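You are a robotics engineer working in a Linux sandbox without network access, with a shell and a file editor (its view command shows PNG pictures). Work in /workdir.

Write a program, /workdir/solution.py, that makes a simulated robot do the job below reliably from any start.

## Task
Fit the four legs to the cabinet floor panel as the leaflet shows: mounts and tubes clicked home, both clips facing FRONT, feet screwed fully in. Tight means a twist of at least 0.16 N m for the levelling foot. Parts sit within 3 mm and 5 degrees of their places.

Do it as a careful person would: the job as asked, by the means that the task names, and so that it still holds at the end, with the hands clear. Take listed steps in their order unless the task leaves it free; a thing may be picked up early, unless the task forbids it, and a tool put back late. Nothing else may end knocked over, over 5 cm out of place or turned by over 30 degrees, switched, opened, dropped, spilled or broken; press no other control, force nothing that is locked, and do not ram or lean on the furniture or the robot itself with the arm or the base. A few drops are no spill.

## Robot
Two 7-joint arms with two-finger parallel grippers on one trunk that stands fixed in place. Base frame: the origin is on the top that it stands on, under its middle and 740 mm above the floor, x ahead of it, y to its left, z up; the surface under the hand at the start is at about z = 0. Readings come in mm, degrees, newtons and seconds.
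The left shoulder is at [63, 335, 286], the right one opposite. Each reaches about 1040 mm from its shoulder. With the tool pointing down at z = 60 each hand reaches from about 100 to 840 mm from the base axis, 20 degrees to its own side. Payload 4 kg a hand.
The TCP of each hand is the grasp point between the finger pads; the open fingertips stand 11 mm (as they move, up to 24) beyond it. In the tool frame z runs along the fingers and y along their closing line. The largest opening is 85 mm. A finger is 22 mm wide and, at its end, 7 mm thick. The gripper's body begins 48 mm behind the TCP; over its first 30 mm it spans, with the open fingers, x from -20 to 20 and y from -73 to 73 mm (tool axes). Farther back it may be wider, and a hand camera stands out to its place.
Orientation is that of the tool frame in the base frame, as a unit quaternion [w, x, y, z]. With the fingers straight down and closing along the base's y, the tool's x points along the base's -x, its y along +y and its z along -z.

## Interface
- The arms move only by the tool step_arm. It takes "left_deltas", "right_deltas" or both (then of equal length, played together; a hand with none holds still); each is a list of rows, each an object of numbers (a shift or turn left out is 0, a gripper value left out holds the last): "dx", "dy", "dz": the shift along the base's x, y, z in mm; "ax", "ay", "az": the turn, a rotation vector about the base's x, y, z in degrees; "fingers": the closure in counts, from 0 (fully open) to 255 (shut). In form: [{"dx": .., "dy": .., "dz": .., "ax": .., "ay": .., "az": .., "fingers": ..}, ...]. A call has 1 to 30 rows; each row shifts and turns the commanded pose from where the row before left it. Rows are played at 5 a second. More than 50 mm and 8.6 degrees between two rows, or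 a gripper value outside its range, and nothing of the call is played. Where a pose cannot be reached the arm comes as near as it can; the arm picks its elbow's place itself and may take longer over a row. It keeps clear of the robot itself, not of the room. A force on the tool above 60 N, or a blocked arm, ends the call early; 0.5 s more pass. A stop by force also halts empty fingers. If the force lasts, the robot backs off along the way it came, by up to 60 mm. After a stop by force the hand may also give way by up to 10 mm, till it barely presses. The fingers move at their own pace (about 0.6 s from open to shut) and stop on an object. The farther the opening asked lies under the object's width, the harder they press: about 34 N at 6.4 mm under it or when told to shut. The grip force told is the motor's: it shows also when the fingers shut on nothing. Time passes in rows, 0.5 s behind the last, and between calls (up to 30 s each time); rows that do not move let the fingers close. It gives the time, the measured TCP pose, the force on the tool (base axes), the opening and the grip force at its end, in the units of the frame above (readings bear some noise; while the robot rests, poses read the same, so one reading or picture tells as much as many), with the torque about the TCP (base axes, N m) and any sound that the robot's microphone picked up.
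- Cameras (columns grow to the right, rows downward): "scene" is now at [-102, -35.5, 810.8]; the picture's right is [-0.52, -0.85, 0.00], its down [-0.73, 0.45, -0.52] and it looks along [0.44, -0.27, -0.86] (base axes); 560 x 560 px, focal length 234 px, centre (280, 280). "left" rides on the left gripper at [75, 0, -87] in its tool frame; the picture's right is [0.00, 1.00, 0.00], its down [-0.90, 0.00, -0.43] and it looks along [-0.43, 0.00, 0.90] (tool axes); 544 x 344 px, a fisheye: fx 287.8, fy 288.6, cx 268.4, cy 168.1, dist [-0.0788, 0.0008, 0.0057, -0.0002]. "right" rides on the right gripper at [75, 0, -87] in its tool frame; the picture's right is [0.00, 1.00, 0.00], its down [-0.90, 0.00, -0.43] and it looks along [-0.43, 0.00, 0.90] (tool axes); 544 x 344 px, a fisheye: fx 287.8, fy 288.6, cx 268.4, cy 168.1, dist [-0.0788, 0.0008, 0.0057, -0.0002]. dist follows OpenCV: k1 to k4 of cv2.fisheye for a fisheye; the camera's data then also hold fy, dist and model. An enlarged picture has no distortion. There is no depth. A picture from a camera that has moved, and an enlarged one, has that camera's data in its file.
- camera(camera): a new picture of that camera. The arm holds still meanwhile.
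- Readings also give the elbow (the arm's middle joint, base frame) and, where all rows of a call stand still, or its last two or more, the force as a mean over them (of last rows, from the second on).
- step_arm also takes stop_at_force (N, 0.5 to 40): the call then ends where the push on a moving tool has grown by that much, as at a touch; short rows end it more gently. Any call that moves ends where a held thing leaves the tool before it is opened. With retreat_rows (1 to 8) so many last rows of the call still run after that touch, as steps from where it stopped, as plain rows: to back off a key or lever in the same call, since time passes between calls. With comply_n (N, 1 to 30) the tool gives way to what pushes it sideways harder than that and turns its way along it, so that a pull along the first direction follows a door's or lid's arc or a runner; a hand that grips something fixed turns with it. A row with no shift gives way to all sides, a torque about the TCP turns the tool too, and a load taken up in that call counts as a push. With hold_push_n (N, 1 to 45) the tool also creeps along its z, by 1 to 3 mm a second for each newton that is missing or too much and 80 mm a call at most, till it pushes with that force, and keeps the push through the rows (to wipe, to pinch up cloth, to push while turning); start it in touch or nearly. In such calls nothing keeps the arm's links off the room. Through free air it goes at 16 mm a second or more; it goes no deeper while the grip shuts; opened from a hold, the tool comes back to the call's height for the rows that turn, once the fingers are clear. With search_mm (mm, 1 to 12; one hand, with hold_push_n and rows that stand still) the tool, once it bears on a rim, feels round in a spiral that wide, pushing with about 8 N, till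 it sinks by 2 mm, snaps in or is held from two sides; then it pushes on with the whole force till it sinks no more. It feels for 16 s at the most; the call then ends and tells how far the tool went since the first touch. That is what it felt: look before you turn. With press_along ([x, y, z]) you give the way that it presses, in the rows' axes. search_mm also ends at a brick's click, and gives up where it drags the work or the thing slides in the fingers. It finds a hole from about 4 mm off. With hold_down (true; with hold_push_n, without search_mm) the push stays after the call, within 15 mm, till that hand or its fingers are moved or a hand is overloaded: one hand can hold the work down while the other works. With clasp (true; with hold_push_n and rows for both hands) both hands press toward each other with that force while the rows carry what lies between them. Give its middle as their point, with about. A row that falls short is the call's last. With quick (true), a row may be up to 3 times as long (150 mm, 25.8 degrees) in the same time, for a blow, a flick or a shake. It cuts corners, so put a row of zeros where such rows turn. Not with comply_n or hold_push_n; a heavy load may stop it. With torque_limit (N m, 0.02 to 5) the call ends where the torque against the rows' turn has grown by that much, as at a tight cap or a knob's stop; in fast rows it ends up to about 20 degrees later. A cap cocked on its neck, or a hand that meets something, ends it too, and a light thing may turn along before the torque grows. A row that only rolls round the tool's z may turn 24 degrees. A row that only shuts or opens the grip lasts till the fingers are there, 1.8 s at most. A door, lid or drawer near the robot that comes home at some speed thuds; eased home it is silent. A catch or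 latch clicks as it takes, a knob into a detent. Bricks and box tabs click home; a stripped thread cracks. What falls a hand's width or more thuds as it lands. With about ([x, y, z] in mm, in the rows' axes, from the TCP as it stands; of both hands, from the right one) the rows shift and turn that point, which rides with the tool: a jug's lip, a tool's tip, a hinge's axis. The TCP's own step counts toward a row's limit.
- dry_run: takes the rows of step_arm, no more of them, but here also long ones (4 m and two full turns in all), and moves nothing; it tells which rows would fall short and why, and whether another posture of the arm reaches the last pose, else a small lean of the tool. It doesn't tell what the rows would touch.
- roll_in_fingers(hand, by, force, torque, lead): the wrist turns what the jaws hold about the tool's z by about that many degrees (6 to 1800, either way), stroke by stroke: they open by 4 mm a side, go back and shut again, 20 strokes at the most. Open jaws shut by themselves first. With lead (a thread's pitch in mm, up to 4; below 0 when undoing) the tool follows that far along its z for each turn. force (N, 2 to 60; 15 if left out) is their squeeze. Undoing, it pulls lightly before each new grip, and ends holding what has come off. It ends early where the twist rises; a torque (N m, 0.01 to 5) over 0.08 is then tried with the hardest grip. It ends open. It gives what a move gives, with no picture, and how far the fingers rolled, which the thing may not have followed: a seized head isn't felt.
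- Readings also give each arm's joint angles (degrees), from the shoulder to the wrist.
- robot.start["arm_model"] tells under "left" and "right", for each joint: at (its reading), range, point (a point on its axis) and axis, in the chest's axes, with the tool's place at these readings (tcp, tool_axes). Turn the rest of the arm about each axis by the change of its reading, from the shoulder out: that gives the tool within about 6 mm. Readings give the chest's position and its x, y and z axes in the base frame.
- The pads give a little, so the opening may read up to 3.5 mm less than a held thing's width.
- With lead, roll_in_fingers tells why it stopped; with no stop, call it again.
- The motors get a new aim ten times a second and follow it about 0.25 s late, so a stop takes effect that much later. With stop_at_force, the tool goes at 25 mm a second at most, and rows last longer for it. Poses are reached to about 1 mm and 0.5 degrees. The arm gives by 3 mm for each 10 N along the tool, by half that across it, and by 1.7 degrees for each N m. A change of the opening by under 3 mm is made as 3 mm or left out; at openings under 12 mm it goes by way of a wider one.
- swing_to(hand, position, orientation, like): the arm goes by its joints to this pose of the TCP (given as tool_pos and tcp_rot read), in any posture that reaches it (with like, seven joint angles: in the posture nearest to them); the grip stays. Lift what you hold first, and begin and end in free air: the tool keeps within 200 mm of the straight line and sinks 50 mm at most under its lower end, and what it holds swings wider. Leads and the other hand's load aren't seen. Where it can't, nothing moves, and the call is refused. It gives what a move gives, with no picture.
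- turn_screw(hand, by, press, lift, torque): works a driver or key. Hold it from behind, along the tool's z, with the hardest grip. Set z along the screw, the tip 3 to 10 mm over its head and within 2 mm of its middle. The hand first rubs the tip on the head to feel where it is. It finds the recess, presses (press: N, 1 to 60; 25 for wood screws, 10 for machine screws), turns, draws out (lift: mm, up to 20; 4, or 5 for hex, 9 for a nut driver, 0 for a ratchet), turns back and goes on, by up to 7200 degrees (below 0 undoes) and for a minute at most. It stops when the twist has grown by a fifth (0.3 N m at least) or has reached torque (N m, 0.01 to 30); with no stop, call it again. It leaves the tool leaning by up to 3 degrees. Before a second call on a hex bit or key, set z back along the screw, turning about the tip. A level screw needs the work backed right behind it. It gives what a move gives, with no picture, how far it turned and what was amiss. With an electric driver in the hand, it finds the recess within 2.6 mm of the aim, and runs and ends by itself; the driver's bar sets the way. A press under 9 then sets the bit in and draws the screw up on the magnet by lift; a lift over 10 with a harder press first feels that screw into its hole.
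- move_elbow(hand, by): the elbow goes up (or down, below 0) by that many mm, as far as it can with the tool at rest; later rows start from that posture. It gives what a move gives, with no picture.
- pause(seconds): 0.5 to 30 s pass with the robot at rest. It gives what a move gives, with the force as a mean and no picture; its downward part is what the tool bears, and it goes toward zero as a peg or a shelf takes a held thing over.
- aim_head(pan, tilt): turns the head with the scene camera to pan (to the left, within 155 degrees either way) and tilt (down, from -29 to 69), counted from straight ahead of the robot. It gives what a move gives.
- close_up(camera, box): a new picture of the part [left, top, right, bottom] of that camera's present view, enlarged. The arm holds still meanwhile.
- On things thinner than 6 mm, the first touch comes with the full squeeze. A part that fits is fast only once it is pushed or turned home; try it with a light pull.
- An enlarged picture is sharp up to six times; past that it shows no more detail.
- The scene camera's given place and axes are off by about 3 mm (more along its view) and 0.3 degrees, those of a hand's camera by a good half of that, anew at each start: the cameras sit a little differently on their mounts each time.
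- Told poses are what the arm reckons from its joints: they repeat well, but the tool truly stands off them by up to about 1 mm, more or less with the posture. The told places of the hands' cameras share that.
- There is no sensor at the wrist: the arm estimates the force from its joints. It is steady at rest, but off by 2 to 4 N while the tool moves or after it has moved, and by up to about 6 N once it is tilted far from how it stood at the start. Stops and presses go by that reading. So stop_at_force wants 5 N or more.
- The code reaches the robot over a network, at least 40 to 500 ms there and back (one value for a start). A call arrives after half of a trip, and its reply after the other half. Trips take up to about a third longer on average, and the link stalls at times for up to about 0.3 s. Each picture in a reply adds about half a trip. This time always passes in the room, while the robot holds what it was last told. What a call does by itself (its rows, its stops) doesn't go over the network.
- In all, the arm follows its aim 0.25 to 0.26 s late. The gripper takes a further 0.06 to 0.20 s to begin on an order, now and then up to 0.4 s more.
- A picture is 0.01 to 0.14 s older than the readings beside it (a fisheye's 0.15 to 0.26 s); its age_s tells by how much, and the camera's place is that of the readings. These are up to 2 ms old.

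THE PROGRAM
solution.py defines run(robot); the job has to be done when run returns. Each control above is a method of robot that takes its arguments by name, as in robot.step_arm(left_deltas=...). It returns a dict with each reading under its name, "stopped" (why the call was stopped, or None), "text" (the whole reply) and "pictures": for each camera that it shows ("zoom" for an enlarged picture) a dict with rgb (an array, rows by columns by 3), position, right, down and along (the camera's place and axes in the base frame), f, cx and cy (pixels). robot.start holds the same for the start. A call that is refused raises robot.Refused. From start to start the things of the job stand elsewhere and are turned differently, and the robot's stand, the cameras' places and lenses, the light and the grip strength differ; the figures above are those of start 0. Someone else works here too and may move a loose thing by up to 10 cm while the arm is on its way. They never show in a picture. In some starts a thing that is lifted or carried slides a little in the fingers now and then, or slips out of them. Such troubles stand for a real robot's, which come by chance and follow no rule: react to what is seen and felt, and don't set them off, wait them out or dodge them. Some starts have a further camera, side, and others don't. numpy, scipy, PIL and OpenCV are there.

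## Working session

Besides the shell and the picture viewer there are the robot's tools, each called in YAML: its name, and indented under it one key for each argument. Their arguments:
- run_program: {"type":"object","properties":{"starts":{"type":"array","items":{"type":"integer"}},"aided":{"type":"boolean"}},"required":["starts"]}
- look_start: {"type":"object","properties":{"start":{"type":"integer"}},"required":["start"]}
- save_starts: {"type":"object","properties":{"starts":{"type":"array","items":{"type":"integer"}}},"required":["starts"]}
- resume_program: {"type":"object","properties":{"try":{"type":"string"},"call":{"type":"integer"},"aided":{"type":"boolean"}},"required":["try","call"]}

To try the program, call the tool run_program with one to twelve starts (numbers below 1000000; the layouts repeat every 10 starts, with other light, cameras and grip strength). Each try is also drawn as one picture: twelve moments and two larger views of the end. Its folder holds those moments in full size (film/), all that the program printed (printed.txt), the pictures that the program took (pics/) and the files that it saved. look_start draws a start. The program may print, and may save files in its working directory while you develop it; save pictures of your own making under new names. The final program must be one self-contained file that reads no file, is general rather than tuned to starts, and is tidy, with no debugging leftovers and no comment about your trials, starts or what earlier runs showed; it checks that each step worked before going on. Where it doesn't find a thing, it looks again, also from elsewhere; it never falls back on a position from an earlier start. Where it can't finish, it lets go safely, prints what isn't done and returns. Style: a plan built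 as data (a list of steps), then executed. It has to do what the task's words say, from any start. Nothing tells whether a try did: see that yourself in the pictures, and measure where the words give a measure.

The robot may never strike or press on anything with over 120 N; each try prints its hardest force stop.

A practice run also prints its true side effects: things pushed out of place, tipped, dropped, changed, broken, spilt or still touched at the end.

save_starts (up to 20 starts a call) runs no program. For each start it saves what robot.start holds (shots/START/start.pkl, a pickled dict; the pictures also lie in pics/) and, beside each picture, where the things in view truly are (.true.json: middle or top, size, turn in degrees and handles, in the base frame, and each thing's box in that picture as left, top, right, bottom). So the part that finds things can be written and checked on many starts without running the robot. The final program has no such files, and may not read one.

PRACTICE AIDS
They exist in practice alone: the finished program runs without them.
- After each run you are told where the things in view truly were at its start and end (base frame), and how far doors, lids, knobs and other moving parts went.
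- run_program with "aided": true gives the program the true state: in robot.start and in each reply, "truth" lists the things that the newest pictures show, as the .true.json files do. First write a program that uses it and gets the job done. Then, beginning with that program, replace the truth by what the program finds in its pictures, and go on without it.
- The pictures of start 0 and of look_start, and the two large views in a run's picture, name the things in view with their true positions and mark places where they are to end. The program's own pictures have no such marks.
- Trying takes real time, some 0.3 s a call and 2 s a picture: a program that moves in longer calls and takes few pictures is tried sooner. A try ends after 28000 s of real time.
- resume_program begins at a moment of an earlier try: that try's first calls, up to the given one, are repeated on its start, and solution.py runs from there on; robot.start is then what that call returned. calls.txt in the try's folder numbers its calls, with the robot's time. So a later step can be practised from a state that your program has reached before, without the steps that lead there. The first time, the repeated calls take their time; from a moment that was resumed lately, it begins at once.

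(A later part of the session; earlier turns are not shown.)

```bash
cd /workdir/dev; wc -l src/*.py x_log.py; cat src/a_geom.py src/b_models.py
```

```text
  110 src/a_geom.py
  238 src/b_models.py
  298 src/c_vision.py
  223 src/d_arm.py
  104 src/e_world.py
  403 src/f_job.py
   78 x_log.py
 1454 total
"""Fits four legs to the cabinet floor panel: mounts, tubes, two clips, feet.

Lengths are mm and angles degrees; poses are 4 x 4 matrices in the base frame.
"""
import cv2
import numpy as np
from scipy.optimize import least_squares, linear_sum_assignment
from scipy.spatial.transform import Rotation

# ---------------------------------------------------------------- geometry

UP = np.array([0.0, 0.0, 1.0])
FINGERS_DOWN = np.diag([1.0, -1.0, -1.0, 1.0])


def frame(place=(0, 0, 0), yaw=0.0, pitch=0.0, roll=0.0):
    """Pose (or stack of poses) from a place and turns about z, y and x."""
    place = np.asarray(place, float)
    x, y, z, a, b, c = np.broadcast_arrays(place[..., 0], place[..., 1], place[..., 2],
                                           np.radians(yaw), np.radians(pitch), np.radians(roll))
    ca, sa, cb, sb, cc, sc = np.cos(a), np.sin(a), np.cos(b), np.sin(b), np.cos(c), np.sin(c)
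    zero = np.zeros_like(x)
    rows = [[ca * cb, ca * sb * sc - sa * cc, ca * sb * cc + sa * sc, x],
            [sa * cb, sa * sb * sc + ca * cc, sa * sb * cc - ca * sc, y],
            [-sb, cb * sc, cb * cc, z],
            [zero, zero, zero, zero + 1]]
    return np.moveaxis(np.array(rows), (0, 1), (-2, -1))


def tool(place, yaw, tilt=0.0, roll=0.0):
    """Tool pose whose camera side heads to yaw and whose wrist leans that way by tilt."""
    return frame(place, yaw, tilt, roll) @ FINGERS_DOWN


def angles(pose):
    """Yaw, pitch and roll of a pose."""
    return np.degrees(np.stack([np.arctan2(pose[..., 1, 0], pose[..., 0, 0]),
                                np.arcsin(np.clip(-pose[..., 2, 0], -1, 1)),
                                np.arctan2(pose[..., 2, 1], pose[..., 2, 2])], -1))


def yaw_of(pose):
    return angles(pose)[..., 0]


def lean_of(pose):
    """Angle between a pose's z and the vertical."""
    return np.degrees(np.arccos(np.clip(pose[..., 2, 2], -1, 1)))


def wrap(angle, period=360.0):
    return (angle + period / 2) % period - period / 2


def inverse(pose):
    return np.linalg.inv(pose)


def apply(pose, points):
    """Points of a pose's own frame in the frame that the pose is given in."""
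    points = np.asarray(points, float)
    moved = points @ np.swapaxes(pose[..., :3, :3], -1, -2)
    return moved + (pose[..., None, :3, 3] if points.ndim > 1 else pose[..., :3, 3])


def shifted(pose, by):
    return frame(by) @ pose


def raised(pose, height):
    return shifted(pose, (0, 0, height))


def nudge(step):
    """Pose from a shift and a rotation vector."""
    pose = frame(step[:3])
    pose[:3, :3] = Rotation.from_rotvec(step[3:], degrees=True).as_matrix()
    return pose


def difference(start, end):
    """Shift and rotation vector, along the base axes, that lead from one pose to another."""
    turn = Rotation.from_matrix(end[..., :3, :3] @ np.swapaxes(start[..., :3, :3], -1, -2))
    return np.concatenate([end[..., :3, 3] - start[..., :3, 3], turn.as_rotvec(degrees=True)], -1)


def apart(a, b):
    """Level distance between two poses."""
    return np.linalg.norm(a[..., :2, 3] - b[..., :2, 3], axis=-1)


def unit(vectors):
    return vectors / np.maximum(np.linalg.norm(vectors, axis=-1, keepdims=True), 1e-9)


def arc(radius, centre=(0, 0), start=0.0, end=360.0, pieces=None):
    pieces = pieces or max(3, int(abs(end - start) / 360 * max(16, 3.2 * radius)))
    turn = np.radians(np.linspace(start, end, pieces + 1))
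    return np.c_[np.cos(turn), np.sin(turn)] * radius + centre


def rectangle(x0, x1, y0, y1, corner=0.0):
    """Closed anticlockwise outline."""
    corners = [(x1 - corner, y1 - corner), (x0 + corner, y1 - corner),
               (x0 + corner, y0 + corner), (x1 - corner, y0 + corner)]
    if corner:
        corners = np.vstack([arc(corner, c, 90 * k, 90 * k + 90, 5) for k, c in enumerate(corners)])
    return np.vstack([corners, corners[:1]])


# ---------------------------------------------------------------- shapes of the things

GREY, WARM, BLUE = range(3)  # picture channels: brightness, wood against grey, white against wood

# The panel's frame lies on its top, amid the holes, with FRONT toward -x.
PANEL_TOP = 19.0
SITES = {"back left": (80, 95), "back right": (80, -95), "front left": (-80, 95), "front right": (-80, -95)}
HOLES = np.array([(x, y + side) for x, y in SITES.values() for side in (-32, 32)], float)
LETTERING = np.array([(x, y, 0) for x in range(-128, -111) for y in range(-42, 43)], float)


class Shape:
    """A thing as the camera knows it: convex solids, which hide, and edges, which show.

    An edge counts where it lies on the outline of the whole; a mark counts wherever its face is
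    seen. `sign` tells whether the outer side is the brighter one (0: either).
    """

    def __init__(self, middle=0.0, least=40, channel=WARM, sign=1, spacing=2.0):
        self.middle, self.least = middle * UP, least
        self.channel, self.sign, self.spacing = channel, sign, spacing
        self.solids, self.cones, self.corners = [], [], np.zeros((0, 3))
        self.table = np.zeros((0, 16))

    def line(self, start, end, face, side, mark=False, channel=None, sign=None, weight=1.0):
        start, along = np.asarray(start, float), np.subtract(end, start)
        count = max(1, round(np.linalg.norm(along) / self.spacing))
        rest = np.r_[unit(along), face, side, mark, self.channel if channel is None else channel,
                     self.sign if sign is None else sign, weight]
        points = start + np.outer((np.arange(count) + 0.5) / count, along)
        self.table = np.vstack([self.table, np.c_[points, np.tile(rest, (count, 1))]])

    def rim(self, outline, z, up=1, **kind):
        """Edges round a level face; the outer side lies to the right of the outline's run."""
        for a, b in zip(outline[:-1], outline[1:]):
            side = unit(np.array([b[1] - a[1], a[0] - b[0], 0.0]))
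            self.line(np.r_[a, z], np.r_[b, z], up * UP, side, **kind)

    def solid(self, outline, z0, z1, inset=0.3):
        run = np.diff(outline, axis=0)
        sides = unit(np.c_[run[:, 1], -run[:, 0], np.zeros(len(run))])
        planes = np.c_[sides, np.sum(sides[:, :2] * outline[:-1], 1)]
        planes = np.vstack([planes, [0, 0, 1, z1], [0, 0, -1, -z0]])
        self.solids.append(planes - [0, 0, 0, inset])
        self.corners = np.vstack([self.corners] + [np.c_[outline, np.full(len(outline), z)] for z in (z0, z1)])
        return sides

    def prism(self, outline, z0, z1, weight=1.0):
        sides = self.solid(outline, z0, z1)
        self.rim(outline, z0, -1, weight=weight)
        self.rim(outline, z1, weight=weight)
        if len(sides) == 4:
            for corner, before, after in zip(outline, np.roll(sides, 1, 0), sides):
                self.line(np.r_[corner, z0], np.r_[corner, z1], before, after, weight=weight)

    def cylinder(self, radius, z0, z1, centre=(0, 0), weight=1.0, top=True):
        self.solid(arc(radius, centre, pieces=20), z0, z1, 0.2)
        self.cones.append((centre, radius, z0, z1, weight))
        self.rim(arc(radius, centre), z0, -1, weight=weight)
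        if top:
            self.rim(arc(radius, centre), z1, weight=weight)

    def hides(self, eye, points, beyond=False):
        """Which lines of sight run through a solid, ahead of their points or (beyond) anywhere."""
        hidden = np.zeros(len(points), bool)
        for planes in self.solids:
            rate = (points - eye) @ planes[:, :3].T
            reach = (planes[:, 3] - planes[:, :3] @ eye) / np.where(abs(rate) < 1e-9, 1e-9, rate)
            enter = np.where(rate < -1e-9, reach, 0).max(1)
            leave = np.where(rate > -1e-9, reach, np.where(beyond, 9.0, 1.0)[..., None]).min(1)
            hidden |= enter < leave
        return hidden

    def edges(self, eye):
        """Edge points seen from the eye: rows of point, tangent, outward, channel, sign, weight."""
        table = self.table
        sight = unit(eye - table[:, :3])
        face, side = np.sum(sight * table[:, 6:9], 1), np.sum(sight * table[:, 9:12], 1)
        mark = table[:, 12] > 0
        outward = table[:, 9:12] + table[:, 6:9] * ~mark[:, None]
        rows = np.c_[table[:, :6], outward, table[:, 13:], mark][np.where(mark, face > 0.15, face * side < 0)]
        for centre, radius, z0, z1, weight in self.cones:
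            off = eye[:2] - centre
            if np.hypot(*off) > 1.3 * radius:
                heights = np.arange(z0 + self.spacing / 2, z1, self.spacing)
                for way in (-1, 1):
                    turn = np.arctan2(off[1], off[0]) + way * np.arccos(radius / np.hypot(*off))
                    out = np.array([np.cos(turn), np.sin(turn), 0])
                    points = np.r_[centre, 0] + radius * out + np.outer(heights, UP)
                    rest = np.r_[UP, out, self.channel, self.sign, weight, 0]
                    rows = np.vstack([rows, np.c_[points, np.tile(rest, (len(points), 1))]])
        return rows[~self.hides(eye, rows[:, :3], rows[:, 12] == 0), :12]


def mount_shape():
    """Origin under the middle of the plate, x along the plate."""
    shape = Shape(12, 100)
    shape.prism(rectangle(-41.8, 41.8, -23.8, 23.8, 9), 0, 4.3)
    shape.cylinder(20.9, 4, 28.5, top=False)
    shape.rim(arc(20.5), 28.5, mark=True, channel=GREY, sign=0, weight=0.5)
    shape.rim(rectangle(-12.55, 12.55, -12.55, 12.55), 28.5, mark=True, channel=GREY, sign=1)
    for x in (-32, 32):
        shape.cylinder(4.8, -11, 0, (x, 0), top=False)
        shape.rim(arc(4.1, (x, 0)), 5.7, mark=True, channel=GREY, sign=-1)
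    return shape


def tube_shape(spigot=True, body=1.0):
    """Origin under the spigot, x square to one of its sides; `body` weighs the outline."""
    shape = Shape(60, 80)
    shape.cylinder(16.9, 19.5, 88.8, weight=body)
    shape.rim(arc(11.3), 88.7, mark=True, channel=GREY, sign=1)
    shape.rim(arc(12.3), 89.8, mark=True, channel=GREY, sign=0)
    shape.rim(arc(16), 89.8, mark=True, channel=GREY, sign=0)
    if spigot:
        outline = rectangle(-11.9, 11.9, -11.9, 11.9, 1.5)
        shape.solid(outline, 0.5, 20)
        for start, end in zip(outline[5:-1:6], outline[6::6]):
            shape.line(np.r_[start, 0.5], np.r_[end, 0.5], -UP, np.r_[unit(start + end), 0], weight=4.0)
        for corner in rectangle(-10.4, 10.4, -10.4, 10.4)[:4]:
            shape.cones.append((corner, 1.5, 0.5, 20, 2.0))
    return shape


def clip_shape(near=True):
    """Origin under the middle of the ring, the plate toward -x; from afar it is just white."""
    shape = Shape(16, 70, BLUE, 0 if near else -1)
    for start in range(30, 330, 30):
        first, last = max(start - 2, 30), min(start + 32, 330)
        piece = np.vstack([arc(21, (0, 0), first, last, 2), arc(17.4, (0, 0), last, first, 1)])
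        shape.solid(np.vstack([piece, piece[:1]]), 1.8, 17.4)
    shape.solid(rectangle(-24.5, -19, -8, 8), 1.8, 17.4)
    shape.prism(rectangle(-27.7, -24.6, -20.8, 20.8), 0.2, 27.7)
    ring = np.vstack([arc(21, (0, 0), 203, 330), arc(17.2, (0, 0), 330, 30), arc(21, (0, 0), 30, 157)])
    shape.rim(ring, 17.4, mark=True)
    shape.rim(ring, 1.8, -1, mark=not near)
    for way in (-1, 1) if near else ():
        out = np.array([np.cos(np.radians(30)), way * np.sin(np.radians(30)), 0])
        for radius, side in ((21, out), (17.2, -out)):
            shape.line(radius * out + 1.8 * UP, radius * out + 17.4 * UP, way * np.cross(out, UP), side)
        for x, face in ((-24, 1), (-28.2, -1)):
            dot = np.c_[np.full(11, x), arc(1.9, (13.8 * way, 20.4), pieces=10)]
            for start, end in zip(dot[:-1], dot[1:]):
                shape.line(start, end, (face, 0, 0), unit(start + end - 2 * dot[:-1].mean(0)), True, GREY, 1, 3.0)
    return shape


def foot_shape():
    """Origin under the stem."""
    shape = Shape(38, 60)
    shape.cylinder(10, 0, 22, weight=0.3, top=False)
    shape.cylinder(17, 22, 32, weight=0.3, top=False)
    shape.cylinder(25.3, 33.2, 43, weight=0.3)
    shape.rim(arc(18), 45, mark=True, channel=GREY, sign=-1, weight=2.0)
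    return shape


def holes_shape(centres):
    shape = Shape(0, 10 * len(centres), GREY)
    for centre in centres:
        shape.rim(arc(5.2, centre), 0, mark=True)
    return shape


def leaflet_shape():
    """The leaflet's face; origin in the middle of its lower edge, x toward its back."""
    shape = Shape(0, 80, BLUE, -1, 8.0)
    corners = np.array([[0, -210, 0], [140, -210, 265], [140, 210, 265], [0, 210, 0.0]])
    face = unit(np.array([-265.0, 0, 140]))
    for start, end in zip(corners, np.roll(corners, -1, 0)):
        shape.line(start, end, face, unit(np.cross(end - start, face)), mark=True)
    shape.solid(rectangle(0, 193, -210, 210), 0, 265)
    shape.solids[0] = np.vstack([shape.solids[0], np.r_[face, -0.3]])
    return shape


def finger_shape(width):
    """The gripper at an opening, in the tool's frame."""
    shape = Shape()
    for y0, y1, x, z0, z1 in ((0, 8, 11.5, -18, tip_reach(width) + 0.5), (5, 16, 9, -12, 14),
                              (3, 32, 19, -60, -10), (-width, 0, 30, -100, -48)):
        shape.solid(rectangle(-x, x, width / 2 + y0, width / 2 + y1), z0, z1, -0.5)
        shape.solid(rectangle(-x, x, -width / 2 - y1, -width / 2 - y0), z0, z1, -0.5)
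    return shape


def tip_reach(width):
    """How far the fingertips stand beyond the TCP."""
    return np.sqrt(57.15 ** 2 - (width / 2 - 5.2) ** 2) - 32.3


class Kind:
    """A sort of part. Heights count from the part's origin, `seat` from the panel's top.

    rests: resting poses, each with the yaws to try; floors: least scores of a scan and of a fit;
    footprint: half sizes and rounding; turns: those about z that leave it as it was;
    width, opening: the fingers on it and round it; jaws: the ways that they may face;
    contact, tip: heights of the grip and of the fingertips; entry: how far it slides in;
    push: the force that clicks it home; yaw: its turn on the panel.
    """

    def __init__(self, name, count, shape, **traits):
        self.name, self.count, self.shape, self.far_shape, self.standing = name, count, shape, shape, shape
        self.top, self.jaws, self.push, self.yaw = shape.corners[:, 2].max(), np.arange(0, 360, 15), 0, 0.0
        self.__dict__.update(traits)

    def grasp(self, jaw, tilt):
        """The tool's pose in the part's frame."""
        lean = np.radians(tilt)
        overlap = np.maximum((self.contact - self.tip - 11 * abs(np.sin(lean))) / np.cos(lean), 6.5)
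        back = np.multiply.outer(overlap - tip_reach(self.width), UP)
        return tool(self.contact * UP, jaw, tilt) @ frame(back)

    def blindness(self, jaw, tilt):
        """How badly the hand's camera sees the part's turn, or how ill the part sits, in a grasp."""
        jaw = np.radians(jaw)
        if self is TUBE:
            return np.maximum(-tilt, 0) / 2 + abs(np.cos(2 * jaw))
        return {MOUNT: abs(np.cos(jaw)), CLIP: 8 * abs(np.sin(jaw))}.get(self, 0)


MOUNT = Kind("mount", 4, mount_shape(), rests=[(frame(19 * UP), np.arange(0, 180, 7.5))], floors=(0.68, 0.72),
             footprint=(33, 15, 9), turns=(0, 180), width=41.5, opening=62, contact=19, tip=7,
             seat=0, entry=11, push=40, yaw=90.0)
TUBE = Kind("tube", 4, tube_shape(), far_shape=tube_shape(False), standing=tube_shape(False, 0.3),
            rests=[(frame(10 * UP), [0])], floors=(0.66, 0.42), footprint=(0, 0, 17), turns=(0, 90, 180, 270), width=34, opening=56,
            contact=68, tip=51.5, seat=9, entry=20, push=24)
CLIP = Kind("clip", 2, clip_shape(), far_shape=clip_shape(False), rests=[(frame(), np.arange(0, 360, 12))], floors=(0.58, 0.55),
            footprint=(12, 6, 16), turns=(0,), width=42, opening=54, contact=15, tip=6, jaws=np.array([0, 15, -15, 180, 165, -165]),
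            seat=29, entry=70, yaw=1.5)
FOOT = Kind("foot", 4, foot_shape(), rests=[(frame(), [0]), (frame(8 * UP), [0])], floors=(0.78, 0.8),
            footprint=(0, 0, 26), turns=np.arange(0, 360, 15), width=51.5, opening=68, contact=38, tip=30.5,
            seat=89, entry=10)
KINDS = (MOUNT, FOOT, CLIP, TUBE)
HOLE_PAIR, LEAFLET = holes_shape([(0, -32), (0, 32)]), leaflet_shape()
THREAD_PITCH, THREAD_LENGTH = 4.0, 12.0
```

```bash
cd /workdir/dev; cat src/c_vision.py src/d_arm.py
```

```text
# ---------------------------------------------------------------- seeing

CELL = 48.0


class View:
    """A picture with its camera's pose; `blockers` are (shape, pose) pairs that may hide things."""

    def __init__(self, picture, pose=None, blockers=()):
        self.picture, self.blockers = picture, list(blockers)
        self.pose = camera_pose(picture) if pose is None else pose
        red, green, blue = cv2.split(cv2.GaussianBlur(picture["rgb"].astype(np.float32), (0, 0), 0.6))
        self.channels = [np.log((red + 2 * green + blue) / 4 + 10),
                         np.log(np.maximum(red - 0.55 * blue, 0) + 10), np.log(blue + 15)]
        self.size = np.array(red.shape[::-1])

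    @property
    def eye(self):
        return self.pose[:3, 3]

    def project(self, points):
        return project(self.picture, self.pose, points)

    def scale(self, point):
        """Pixels a mm at a point."""
        return self.picture["f"] / np.linalg.norm(point - self.eye)

    def shows(self, points, border=2):
        pixels = self.project(points)
        shown = np.all((pixels > border) & (pixels < self.size - 1 - border), -1)
        for shape, pose in self.blockers:
            back = inverse(pose)
            shown &= ~shape.hides(apply(back, self.eye), apply(back, points))
        return shown

    def edges(self, shape, pose):
        """The shape's edge rows that the picture shows, their pixels and their outward normals."""
        rows = shape.edges(apply(inverse(pose), self.eye))
        rows = rows[self.shows(apply(pose, rows[:, :3]))]
        pixels, ahead, outside = (self.project(apply(pose, rows[:, :3] + 0.1 * step))
                                  for step in (0, rows[:, 3:6], rows[:, 6:9]))
        normals = unit(ahead - pixels) @ [[0, 1], [-1, 0]]
        return rows, pixels, normals * np.sign(np.sum(normals * (outside - pixels), 1))[:, None]

    def steps(self, rows, pixels, normals, reach, scale, count=3):
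        """The strongest steps in brightness across each edge: their offsets and strengths."""
        blur = max(0.8, 0.12 * scale)
        pitch = blur / 2
        offsets = np.arange(-int(reach / pitch) - 6, int(reach / pitch) + 7) * pitch
        profiles = np.zeros((len(rows), len(offsets)), np.float32)
        for along in np.linspace(-0.6, 0.6, 5) * scale:
            at = (pixels + along * normals @ [[0, 1], [-1, 0]])[:, None] + offsets[:, None] * normals[:, None]
            for channel in np.unique(rows[:, 9]).astype(int):
                own = rows[:, 9] == channel
                profiles[own] += cv2.remap(self.channels[channel], at[own].astype(np.float32), None,
                                           cv2.INTER_LINEAR, borderMode=cv2.BORDER_REPLICATE) / 5
        taps = np.arange(-5, 6) * np.exp(-np.arange(-5, 6) ** 2 / 8)
        rise = cv2.filter2D(profiles, -1, (taps / taps[6:].sum())[None].astype(np.float32))[:, 5:-5]
        rise = np.where(rows[:, 10:11] == 0, abs(rise), rise * rows[:, 10:11])
        before, middle, after = rise[:, :-2], rise[:, 1:-1], rise[:, 2:]
        peaks = np.where((middle > before) & (middle >= after), middle, 0)
        places = offsets[6:-6] + pitch * (after - before) / np.maximum(4 * middle - 2 * before - 2 * after, 1e-6)
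        best = np.argsort(-peaks, 1)[:, :count]
        peaks = np.take_along_axis(peaks, best, 1)
        strength = np.clip((peaks - 0.03) / 0.09, 0, 1) * np.sqrt(np.clip(peaks / (peaks[:, :1] + 1e-6), 0, 1))
        return np.where(peaks > 0, np.take_along_axis(places, best, 1), 0), strength


def camera_pose(picture):
    pose = frame(picture["position"])
    axes = np.c_[picture["right"], picture["down"], picture["along"]]
    pose[:3, :3] = Rotation.from_matrix(axes).as_matrix()
    return pose


def project(lens, pose, points):
    """Pixels (column, row) of points for a camera at a pose."""
    x, y, z = np.moveaxis((points - pose[:3, 3]) @ pose[:3, :3], -1, 0)
    if lens.get("model") == "fisheye":
        off = np.maximum(np.hypot(x, y), 1e-9)
        angle = np.minimum(np.arctan2(off, z), 1.5)
        gain = angle * (1 + sum(k * angle ** (2 * n + 2) for n, k in enumerate(lens["dist"]))) / off
    else:
        gain = 1 / np.maximum(z, 1e-3)
    return np.stack([lens["cx"] - 0.5 + lens["f"] * x * gain,
                     lens["cy"] - 0.5 + lens.get("fy", lens["f"]) * y * gain], -1)


def match(rates, offsets, strength, weights, spread, sofar, reach, fine):
    """Robust linear fit of edge offsets (mm): the step, and how well each edge then agrees."""
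    step, prior = np.zeros(len(spread)), np.diag(1 / np.square(spread))
    for width in np.geomspace(max(reach / 2, fine), fine, 8):
        miss = offsets - (rates @ step)[:, None]
        belief = strength * np.exp(-0.5 * (miss / width) ** 2)
        belief *= (weights / (belief.sum(1) + 0.15) / (3 * width) ** 2)[:, None]
        step = np.linalg.solve(rates.T * belief.sum(1) @ rates + prior,
                               rates.T @ np.sum(belief * offsets, 1) - prior @ sofar)
    miss = offsets - (rates @ step)[:, None]
    return step, np.max(strength * np.exp(-0.5 * (miss / (2 * fine)) ** 4), 1)


def fit(view, shape, guess, spread, reach=2.5, axes=None):
    """Lays a shape's edges on those of the picture.

    `spread` tells how far the pose may be off along and about `axes` (the base's if None).
    Returns the pose, the share of its edges found, and their number.
    """
    axes = frame(guess[:3, 3]) if axes is None else axes
    local, total = inverse(axes) @ guess, np.zeros(6)
    pose, score, rows = guess, 0.0, ()
    scale = view.scale(apply(guess, shape.table[:, :3].mean(0)))
    fine = max(0.25, 0.5 / scale)
    for share in (1.0, 0.6, 0.4):
        span = max(reach * share, 4 * fine)
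        rows, pixels, normals = view.edges(shape, pose)
        if len(rows) < 10:
            return pose, 0.0, len(rows)
        offsets, strength = view.steps(rows, pixels, normals, span * scale, scale)
        moved = [view.project(apply(axes @ nudge(total + 0.1 * e) @ local, rows[:, :3])) for e in np.eye(6)]
        rates = np.sum((np.array(moved) - pixels) * normals, -1).T / (0.1 * scale)
        step, agree = match(rates, offsets / scale, strength, rows[:, 11], spread, total, span, fine)
        total = total + step
        pose, score = axes @ nudge(total) @ local, np.average(agree, weights=rows[:, 11])
    return pose, score, len(rows)


def refit(view, shape, guesses, spread, axes):
    """The best fit from the guesses and from starts to all sides of the best, while that helps."""
    best = max((fit(view, shape, guess, spread, axes=axes) for guess in guesses), key=lambda item: item[1])
    steps = [way * size for size in np.diag(spread) if size.max() > 1 for way in (-1.2, 1.2)]
    for _ in range(4):
        starts = [best[0]] + [axes @ nudge(step) @ inverse(axes) @ best[0] for step in steps]
        other = max((fit(view, shape, start, spread, axes=axes) for start in starts), key=lambda item: item[1])
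        gain, best = other[1] - best[1], max(best, other, key=lambda item: item[1])
        if gain < 0.02:
            break
    return fit(view, shape, best[0], spread, 1.2, axes)


class Slopes:
    """Directions of a picture's edges, coarse enough to search on a grid of `step` mm."""

    def __init__(self, view, scale, step=2.0):
        self.view, self.zoom = view, min(1.0, 3.0 / (step * scale))
        self.fields = []
        for channel in view.channels:
            small = cv2.resize(channel, None, fx=self.zoom, fy=self.zoom, interpolation=cv2.INTER_AREA)
            slope = np.dstack([cv2.Sobel(small, -1, 1, 0), cv2.Sobel(small, -1, 0, 1)]) / 4
            slope /= np.sqrt(np.sum(slope ** 2, 2, keepdims=True) + 0.1 ** 2)
            self.fields.append(cv2.GaussianBlur(slope, (0, 0), 0.3 * step * scale * self.zoom))

    def best(self, shape, pose, shifts):
        """The shift of the pose that lays the shape's edges best on the picture's: score and pose."""
        rows, pixels, normals = self.view.edges(shape, pose)
        if len(rows) < shape.least:
            return 0.0, pose
        thin = slice(None, None, max(1, len(rows) // 70))
        rows, pixels, normals = rows[thin], pixels[thin], normals[thin]
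        points = apply(pose, rows[:, :3])
        rates = np.stack([self.view.project(points + e) - pixels for e in np.eye(3)], 1)
        at = (((pixels[:, None] + shifts @ rates) + 0.5) * self.zoom - 0.5).astype(np.float32)
        total = np.zeros(len(shifts))
        for channel in np.unique(rows[:, 9]).astype(int):
            own = rows[:, 9] == channel
            slope = cv2.remap(self.fields[channel], at[own], None, cv2.INTER_LINEAR)
            along = slope[..., 0] * normals[own, :1] + slope[..., 1] * normals[own, 1:]
            sign = rows[own, 10:11]
            total += rows[own, 11] @ np.where(sign == 0, abs(along), np.maximum(along * sign, -0.1))
        return total.max() / rows[:, 11].sum(), shifted(pose, shifts[total.argmax()])


def grid(half, step):
    """Level shifts up to `half` either way."""
    line = np.arange(-int(half / step), int(half / step) + 1) * step
    return np.stack(np.meshgrid(line, line, 0.0), -1).reshape(-1, 3)


def search(view, shape, poses, shifts, keep=3):
    """The likeliest of the poses, each after its best shift."""
    slopes = Slopes(view, view.scale(poses[0][:3, 3]))
    found = sorted((slopes.best(shape, pose, shifts) for pose in poses), key=lambda item: -item[0])
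    return [pose for _, pose in found[:keep]]


def colour_maps(view):
    """Where a picture is dark or grey plastic, and where it is white and narrow."""
    red, _, blue = cv2.split(np.log(cv2.GaussianBlur(view.picture["rgb"].astype(np.float32), (0, 0), 0.8) + 10))
    warmth, grey = red - blue, view.channels[GREY]
    wooden = warmth > np.percentile(warmth[grey > np.percentile(grey, 30)], 55)
    wood_warmth, wood_grey = np.median(warmth[wooden]), np.median(grey[wooden])
    pale = warmth < wood_warmth - 0.22
    plastic = (pale & (grey < wood_grey + 0.15)) | (grey < wood_grey - 0.7)
    width = int(12 * view.scale(view.eye * [1, 1, 0])) | 1
    ridge = cv2.morphologyEx(view.channels[BLUE], cv2.MORPH_TOPHAT, np.ones((width, width), np.uint8))
    return plastic, pale & (ridge > 0.25)


def share_on(view, mask, places, pattern):
    """For each place, the share of the pattern's points round it that lie on the mask."""
    at = view.project(places[:, None] + pattern).astype(np.float32)
    return np.concatenate([cv2.remap(mask.astype(np.float32), chunk, None, cv2.INTER_NEAREST).mean(1)
                           for chunk in np.array_split(at, len(at) // 30000 + 1)])


def scan(view, shape, rests, cells, floor=0.25):
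    """Looks for a part in any of its resting poses in the cells: (score, pose) pairs, best first."""
    plastic, white = colour_maps(view)
    shifts, found = grid(CELL / 2, 2.0), []
    slopes = Slopes(view, view.scale(view.eye * [1, 1, 0]))
    for cell in cells[view.shows(cells + 20 * UP, -20) & (view.picture["f"] / np.linalg.norm(cells - view.eye, axis=1) > 0.45)]:
        for rest, yaws in rests:
            rest = shifted(rest, -apply(rest, shape.middle) * [1, 1, 0])
            places = apply(rest, shape.middle) + cell + shifts
            if shape.channel == BLUE:
                likely = share_on(view, white, places, np.c_[arc(19), np.zeros(61)]) > 0.25
            else:
                likely = share_on(view, plastic, places, grid(10, 5)) > 0.75
            if likely.any():
                found.append(max((slopes.best(shape, frame(cell, yaw) @ rest, shifts[likely]) for yaw in yaws),
                                 key=lambda item: item[0]))
    return sorted((item for item in found if item[0] > floor), key=lambda item: -item[0])


def sample(view, points):
    """Brightness at points."""
    at = view.project(points).astype(np.float32)
    return cv2.remap(view.channels[GREY], at.reshape(-1, at.shape[-2], 2), None, cv2.INTER_LINEAR)


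def dark_spots(view, centre, half=650, step=1.5):
    """Places at the height of the panel's top where a picture shows a spot of a hole's size."""
    line = np.arange(-half, half, step)
    plane = np.stack(np.meshgrid(centre[0] + line, centre[1] + line, PANEL_TOP), -1)[:, :, 0]
    grey = cv2.GaussianBlur(sample(view, plane), (0, 0), 1.8 / step)
    ring = np.zeros((15, 15), np.uint8)
    cv2.circle(ring, (7, 7), round(9 / step), 1)
    depth = cv2.erode(grey, ring) - grey
    peaks = (depth == cv2.dilate(depth, np.ones((7, 7), np.uint8))) & (depth > 0.15)
    return plane[peaks][view.shows(plane[peaks])]


def find_panel(view):
    """The panel's pose from its holes and its lettering, or None."""
    spots = dark_spots(view, view.eye + view.pose[:3, 2] * view.eye[2])
    gaps = spots[:, None] - spots
    best, most = None, 5
    for a, b in np.argwhere(abs(np.linalg.norm(gaps, axis=2) - 64) < 3):
        yaw = np.degrees(np.arctan2(gaps[a, b, 0], -gaps[a, b, 1]))
        for x, y in SITES.values():
            holes = apply(frame((spots[a] + spots[b]) / 2, yaw), np.c_[HOLES - (x, y), np.zeros(8)])
            misses = np.linalg.norm(holes[:, None] - spots, axis=2)
            near = misses.min(1) < 10
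            if near.sum() > most:
                seen, model = spots[misses.argmin(1)[near]], HOLES[near] @ [1, 1j]
                turn = np.vdot(model - model.mean(), seen[:, :2] @ [1, 1j])
                pose = frame(seen.mean(0), np.angle(turn, deg=True)) @ frame(np.r_[-HOLES[near].mean(0), 0])
                if abs(apply(pose, np.c_[HOLES[near], np.zeros(len(seen))]) - seen).max() < 3.5:
                    best, most = pose, near.sum()
    if best is None:
        return None
    ways = [best, best @ frame(yaw=180)]
    if not all(view.shows(apply(way, LETTERING)).mean() > 0.8 for way in ways):
        return None
    print_marks = [np.median(abs(sample(view, apply(way, LETTERING)) - sample(view, apply(way, LETTERING + (0, 4, 0)))))
                   for way in ways]
    return ways[int(np.argmax(print_marks))] if max(print_marks) > 2 * min(print_marks) else None


def find_leaflet(view, panel):
    """The pose of the leaflet that stands by the panel, and how well it shows."""
    shape, shifts = LEAFLET, grid(100, 8.0)
    slopes = Slopes(view, view.scale(panel[:3, 3]), 8.0)
    poses = [frame(panel[:3, 3] * [1, 1, 0] + (x, y, 0), yaw)
             for x in (0, 200, 400) for y in (-200, 0, 200) for yaw in range(-45, 46, 3)]
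    _, pose = max((slopes.best(shape, pose, shifts) for pose in poses), key=lambda item: item[0])
    return fit(view, shape, pose, [10, 10, 0.01, 0.01, 0.01, 3], 16.0)[:2]


def calibrate(views, shape, guess):
    """How the camera truly sits against its supposed pose, from views of one level thing."""
    sightings = []
    for view in views:
        pose, score, _ = fit(view, shape, guess, [4, 4, 2, 0.3, 0.3, 2], 6.0)
        if score > 0.6:
            sightings.append((view, view.project(apply(pose, shape.table[::5, :3]))))
    if len(sightings) < len(views) - 1:
        return None

    def misses(values):
        points = apply(guess @ frame(values[6:9], values[9]), shape.table[::5, :3])
        seen = [(project(view.picture, view.pose @ nudge(values[:6]), points) - pixels).ravel()
                / (view.scale(guess[:3, 3]) * 0.15 * np.sqrt(len(points))) for view, pixels in sightings]
        return np.concatenate(seen + [values / [3, 3, 3, 0.25, 0.25, 0.25, 9, 9, 0.3, 9]])

    values = least_squares(misses, np.zeros(10)).x
    return nudge(values[:6])


# ---------------------------------------------------------------- moving

class Trouble(Exception):
    """A step did not work out; it may be tried anew."""


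def block(pose, half_x, half_y, top, rounding=0.0):
    """An obstacle that stands on the table: a box, or with rounding alone a cylinder."""
    return [pose[0, 3], pose[1, 3], np.radians(yaw_of(pose)), half_x, half_y, rounding, top]


def hand_balls(width):
    """Balls (x, y, z, radius) in the tool's frame that fill the hand."""
    balls = [(75, 0, -94, 23), (0, 0, -110, 42), (0, 0, -155, 44), (0, 0, -205, 48), (0, 0, -255, 48),
             (0, 0, -305, 50)]
    for side in (-1, 1):
        y = width / 2
        balls += [(x, side * (y + 3.5), tip_reach(width) - 4, 4) for x in (-7, 7)]
        balls += [(0, side * (y + 6), -2, 10), (0, side * (y + 14), -24, 15), (0, side * (y / 2 + 34), -56, 18),
                  (0, side * 22, -72, 22), (52, side * 22, -172, 27)]
    return np.array(balls, float)


def clearance(poses, balls, obstacles):
    """Least gap between the balls and the obstacles or the table, for each tool pose."""
    centres = apply(poses, balls[:, :3])[..., None, :]
    x, y, yaw, half_x, half_y, rounding, top = np.array(obstacles).T
    dx, dy = centres[..., 0] - x, centres[..., 1] - y
    along = np.maximum(abs(dx * np.cos(yaw) + dy * np.sin(yaw)) - half_x, 0)
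    across = np.maximum(abs(dy * np.cos(yaw) - dx * np.sin(yaw)) - half_y, 0)
    gaps = np.hypot(np.maximum(np.hypot(along, across) - rounding, 0), np.maximum(centres[..., 2] - top, 0))
    return np.min(np.minimum(gaps.min(-1), centres[..., 0, 2]) - balls[:, 3], -1)


def straight(start, end, pieces=8):
    step = difference(start, end)
    poses = [nudge(np.r_[0, 0, 0, share * step[3:]]) @ start for share in np.linspace(0, 1, pieces + 1)]
    poses = np.array(poses)
    poses[:, :3, 3] = np.linspace(start[:3, 3], end[:3, 3], pieces + 1)
    return poses


class Link:
    """The robot, its newest readings and all that it has heard."""

    def __init__(self, robot):
        self.robot, self.readings, self.sounds = robot, dict(robot.start), []

    def call(self, control, **arguments):
        try:
            reply = getattr(self.robot, control)(**arguments)
        except self.robot.Refused as refusal:
            raise Trouble(f"{control} was refused: {refusal}")
        self.readings.update(reply)
        self.sounds += [line for line in reply["text"].splitlines() if line.startswith("heard")]
        return reply

    def heard(self, word, since):
        return any(word in sound for sound in self.sounds[since:])

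    def close_up(self, camera, lens, pose, points, least):
        """An enlarged picture that holds the points, as far as the camera sees them."""
        size = np.array(lens["rgb"].shape[1::-1])
        pixels = np.clip(project(lens, pose, points), 0, size)
        side = int(np.clip(np.ptp(pixels, axis=0).max() * 1.1, least, size.min()))
        left, top = np.clip((pixels.min(0) + pixels.max(0) - side) / 2, 0, size - side).astype(int).tolist()
        return self.call("close_up", camera=camera, box=[left, top, left + side, top + side])["pictures"]["zoom"]


class Arm:
    def __init__(self, link, name):
        self.link, self.name = link, name
        model = link.readings["arm_model"][name]
        joints = np.array(model["point"] + [model["tcp"]])
        self.shoulder = np.r_[joints[0, :2], joints[1, 2]] + link.readings["chest position"]
        self.upper, self.fore, self.hand = np.linalg.norm(np.diff(joints[1::2], axis=0), axis=1)
        self.lens = link.readings["pictures"][name]
        self.mounting = inverse(self.pose) @ camera_pose(self.lens)
        self.calibrated, self.parked = False, False
        self.load = None  # shape and pose, in the tool's frame, of what the fingers hold

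    def reading(self, what):
        return self.link.readings[f"{self.name}_{what}"]

    @property
    def pose(self):
        w, x, y, z = self.reading("tcp_rot")
        pose = frame(self.reading("tool_pos"))
        pose[:3, :3] = Rotation.from_quat([x, y, z, w]).as_matrix()
        return pose

    @property
    def width(self):
        return float(np.clip(self.reading("width"), 0, 85))

    def polar(self, poses):
        """The wrist's bearing and distance from the shoulder, the TCP's height and the hand's turns."""
        wrist = poses[..., :3, 3] - self.hand * poses[..., :3, 2] - self.shoulder
        bearing = np.degrees(np.arctan2(wrist[..., 1], wrist[..., 0]))
        yaw, tilt, roll = np.moveaxis(angles(poses @ FINGERS_DOWN), -1, 0)
        return np.stack([bearing, np.hypot(wrist[..., 0], wrist[..., 1]), poses[..., 2, 3],
                         wrap(yaw - bearing), tilt, roll], -1)

    def from_polar(self, values):
        bearing, radius, height, twist, tilt, roll = np.moveaxis(np.asarray(values, float), -1, 0)
        poses = tool((0, 0, 0), bearing + twist, tilt, roll)
        out = np.stack([np.cos(np.radians(bearing)), np.sin(np.radians(bearing))], -1)
        poses[..., :2, 3] = self.shoulder[:2] + radius[..., None] * out + self.hand * poses[..., :2, 2]
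        poses[..., 2, 3] = height
        return poses

    def strain(self, poses):
        """How near the arm is to its limits at each pose: 0 at ease, 1 at the bound."""
        wrist = poses[..., :3, 3] - self.hand * poses[..., :3, 2] - self.shoulder
        span = np.linalg.norm(wrist, axis=-1)
        bend = np.degrees(np.arccos(np.clip((span ** 2 - self.upper ** 2 - self.fore ** 2)
                                            / (2 * self.upper * self.fore), -1, 1)))
        forearm = unit(wrist - self.elbow(wrist))
        flex = np.degrees(np.arccos(np.clip(np.sum(forearm * poses[..., :3, 2], -1), -1, 1)))
        bearing, radius, _, twist, _, _ = np.moveaxis(self.polar(poses), -1, 0)
        return np.max([0 * span, (bend - 125) / 17, (50 - bend) / 30, (flex - 90) / 20, (abs(twist) - 90) / 55,
                       (abs(bearing) - 120) / 35, (220 - radius) / 60], 0)

    def elbow(self, wrist):
        """The elbow's highest place, from the shoulder, for a wrist given from the shoulder."""
        span, way = np.linalg.norm(wrist, axis=-1, keepdims=True), unit(wrist)
        along = (span ** 2 + self.upper ** 2 - self.fore ** 2) / (2 * span)
        return along * way + np.sqrt(np.maximum(self.upper ** 2 - along ** 2, 0)) * unit(UP - way * way[..., 2:])

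    def balls(self, width=None):
        balls = hand_balls(self.width if width is None else width)
        if self.load:
            corners = apply(self.load[1], self.load[0].corners[::3])
            balls = np.vstack([balls, np.c_[corners, np.zeros(len(corners))]])
        return balls

    def play(self, steps, fingers=None, **options):
        """Plays rows of shifts and turns; returns why they were stopped, if they were."""
        rows = [dict(zip(("dx", "dy", "dz", "ax", "ay", "az"), map(float, step))) for step in steps]
        if fingers is not None:
            rows[0]["fingers"] = int(np.clip((85 - fingers) * 2.97, 0, 255)) if fingers else 255
        self.parked = False
        for first in range(0, len(rows), 30):
            reply = self.link.call("step_arm", **{f"{self.name}_deltas": rows[first:first + 30]}, **options)
            if reply["stopped"]:
                return reply["stopped"]
        return None

    def follow(self, path, mm=40.0, degrees=8.0, rest=1, **options):
        """Runs along a path of poses with an easy start and end."""
        steps = difference(path[:-1], path[1:])
        times = np.maximum(np.linalg.norm(steps[:, :3], axis=1) / mm, np.linalg.norm(steps[:, 3:], axis=1) / degrees)
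        times = np.r_[0, np.cumsum(times + 1e-9)]
        pace = np.ones(int(np.ceil(times[-1] + (mm > 10))))
        pace[[0, -1]] = 0.5 if mm > 10 else 1.0
        marks = np.cumsum(pace) / pace.sum() * times[-1]
        poses = [path[0]]
        for mark in np.interp(marks, times, np.arange(len(path))):
            index = min(int(mark), len(steps) - 1)
            pose = nudge(np.r_[0, 0, 0, (mark - index) * steps[index, 3:]]) @ path[index]
            pose[:3, 3] = path[index, :3, 3] + (mark - index) * steps[index, :3]
            poses.append(pose)
        poses = np.array(poses)
        return self.play(np.vstack([difference(poses[:-1], poses[1:]), np.zeros((rest, 6))]), **options)

    def move(self, goal, **options):
        return self.follow(straight(self.pose, goal, 1), **options)

    def off(self, goal):
        """How far the tool is from a pose: mm, a degree counting as much as it moves a point 60 mm out."""
        step = difference(self.pose, goal)
        return max(np.linalg.norm(step[:3]), np.linalg.norm(step[3:]))

    def settle(self, goal, within=0.45):
        for _ in range(3):
            if self.off(goal) > within:
                self.move(goal, rest=0)

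    def grip(self, opening):
        """Opens the fingers to a width, or shuts them (0)."""
        self.play([np.zeros(6)], fingers=opening)

    def press(self, force):
        """Pushes straight down with a force, then eases off."""
        for push, rows in ((force, 8), (2, 3)):
            self.play(np.zeros((rows, 6)), hold_push_n=push, press_along=[0, 0, -1])

    def route(self, goal, obstacles, width=None):
        """A path that rises as far as needed, swings about the shoulder and sinks to the goal."""
        start, balls = self.pose, self.balls(width)
        ends = self.polar(np.array([start, goal]))
        share = np.linspace(0, 1, 25)
        allowed = max(1.05, self.strain(np.array([start, goal])).max() + 0.05)
        floors = np.arange(ends[:, 2].min(), 420, 15)
        for floor, bulge in sorted(((f, b) for f in floors for b in (0, 50, -70, -140, -210)),
                                   key=lambda way: way[0] + abs(way[1]) / 2):
            values = ends[0] + np.outer(share, ends[1] - ends[0])
            values[:, 1] += bulge * np.sin(np.pi * share)
            values[:, 2] = np.maximum(values[:, 2], floor)
            swing = self.from_polar(values)
            if self.strain(swing).max() <= allowed and clearance(swing, balls, obstacles).min() >= 12:
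                return np.concatenate([[start], swing, [goal]])
        raise Trouble(f"no free way for the {self.name} hand")

    def lift_elbow(self):
        wrist = self.pose[:3, 3] - self.hand * self.pose[:3, 2] - self.shoulder
        sag = self.shoulder[2] + self.elbow(wrist)[2] - self.reading("elbow")[2]
        if sag > 45:
            self.link.call("move_elbow", hand=self.name, by=float(sag))

    def blockers(self, pose, load=True):
        found = [(finger_shape(self.width), pose)]
        return found + ([(self.load[0], pose @ self.load[1])] if self.load and load else [])

    def look(self, points=None, load=True):
        """A view from the hand's camera: the whole, or a close-up of the points."""
        if points is None:
            picture = self.link.call("camera", camera=self.name)["pictures"][self.name]
        else:
            picture = self.link.close_up(self.name, self.lens, self.pose @ self.mounting, points, 90)
        return View(picture, self.pose @ self.mounting, self.blockers(self.pose, load))
```

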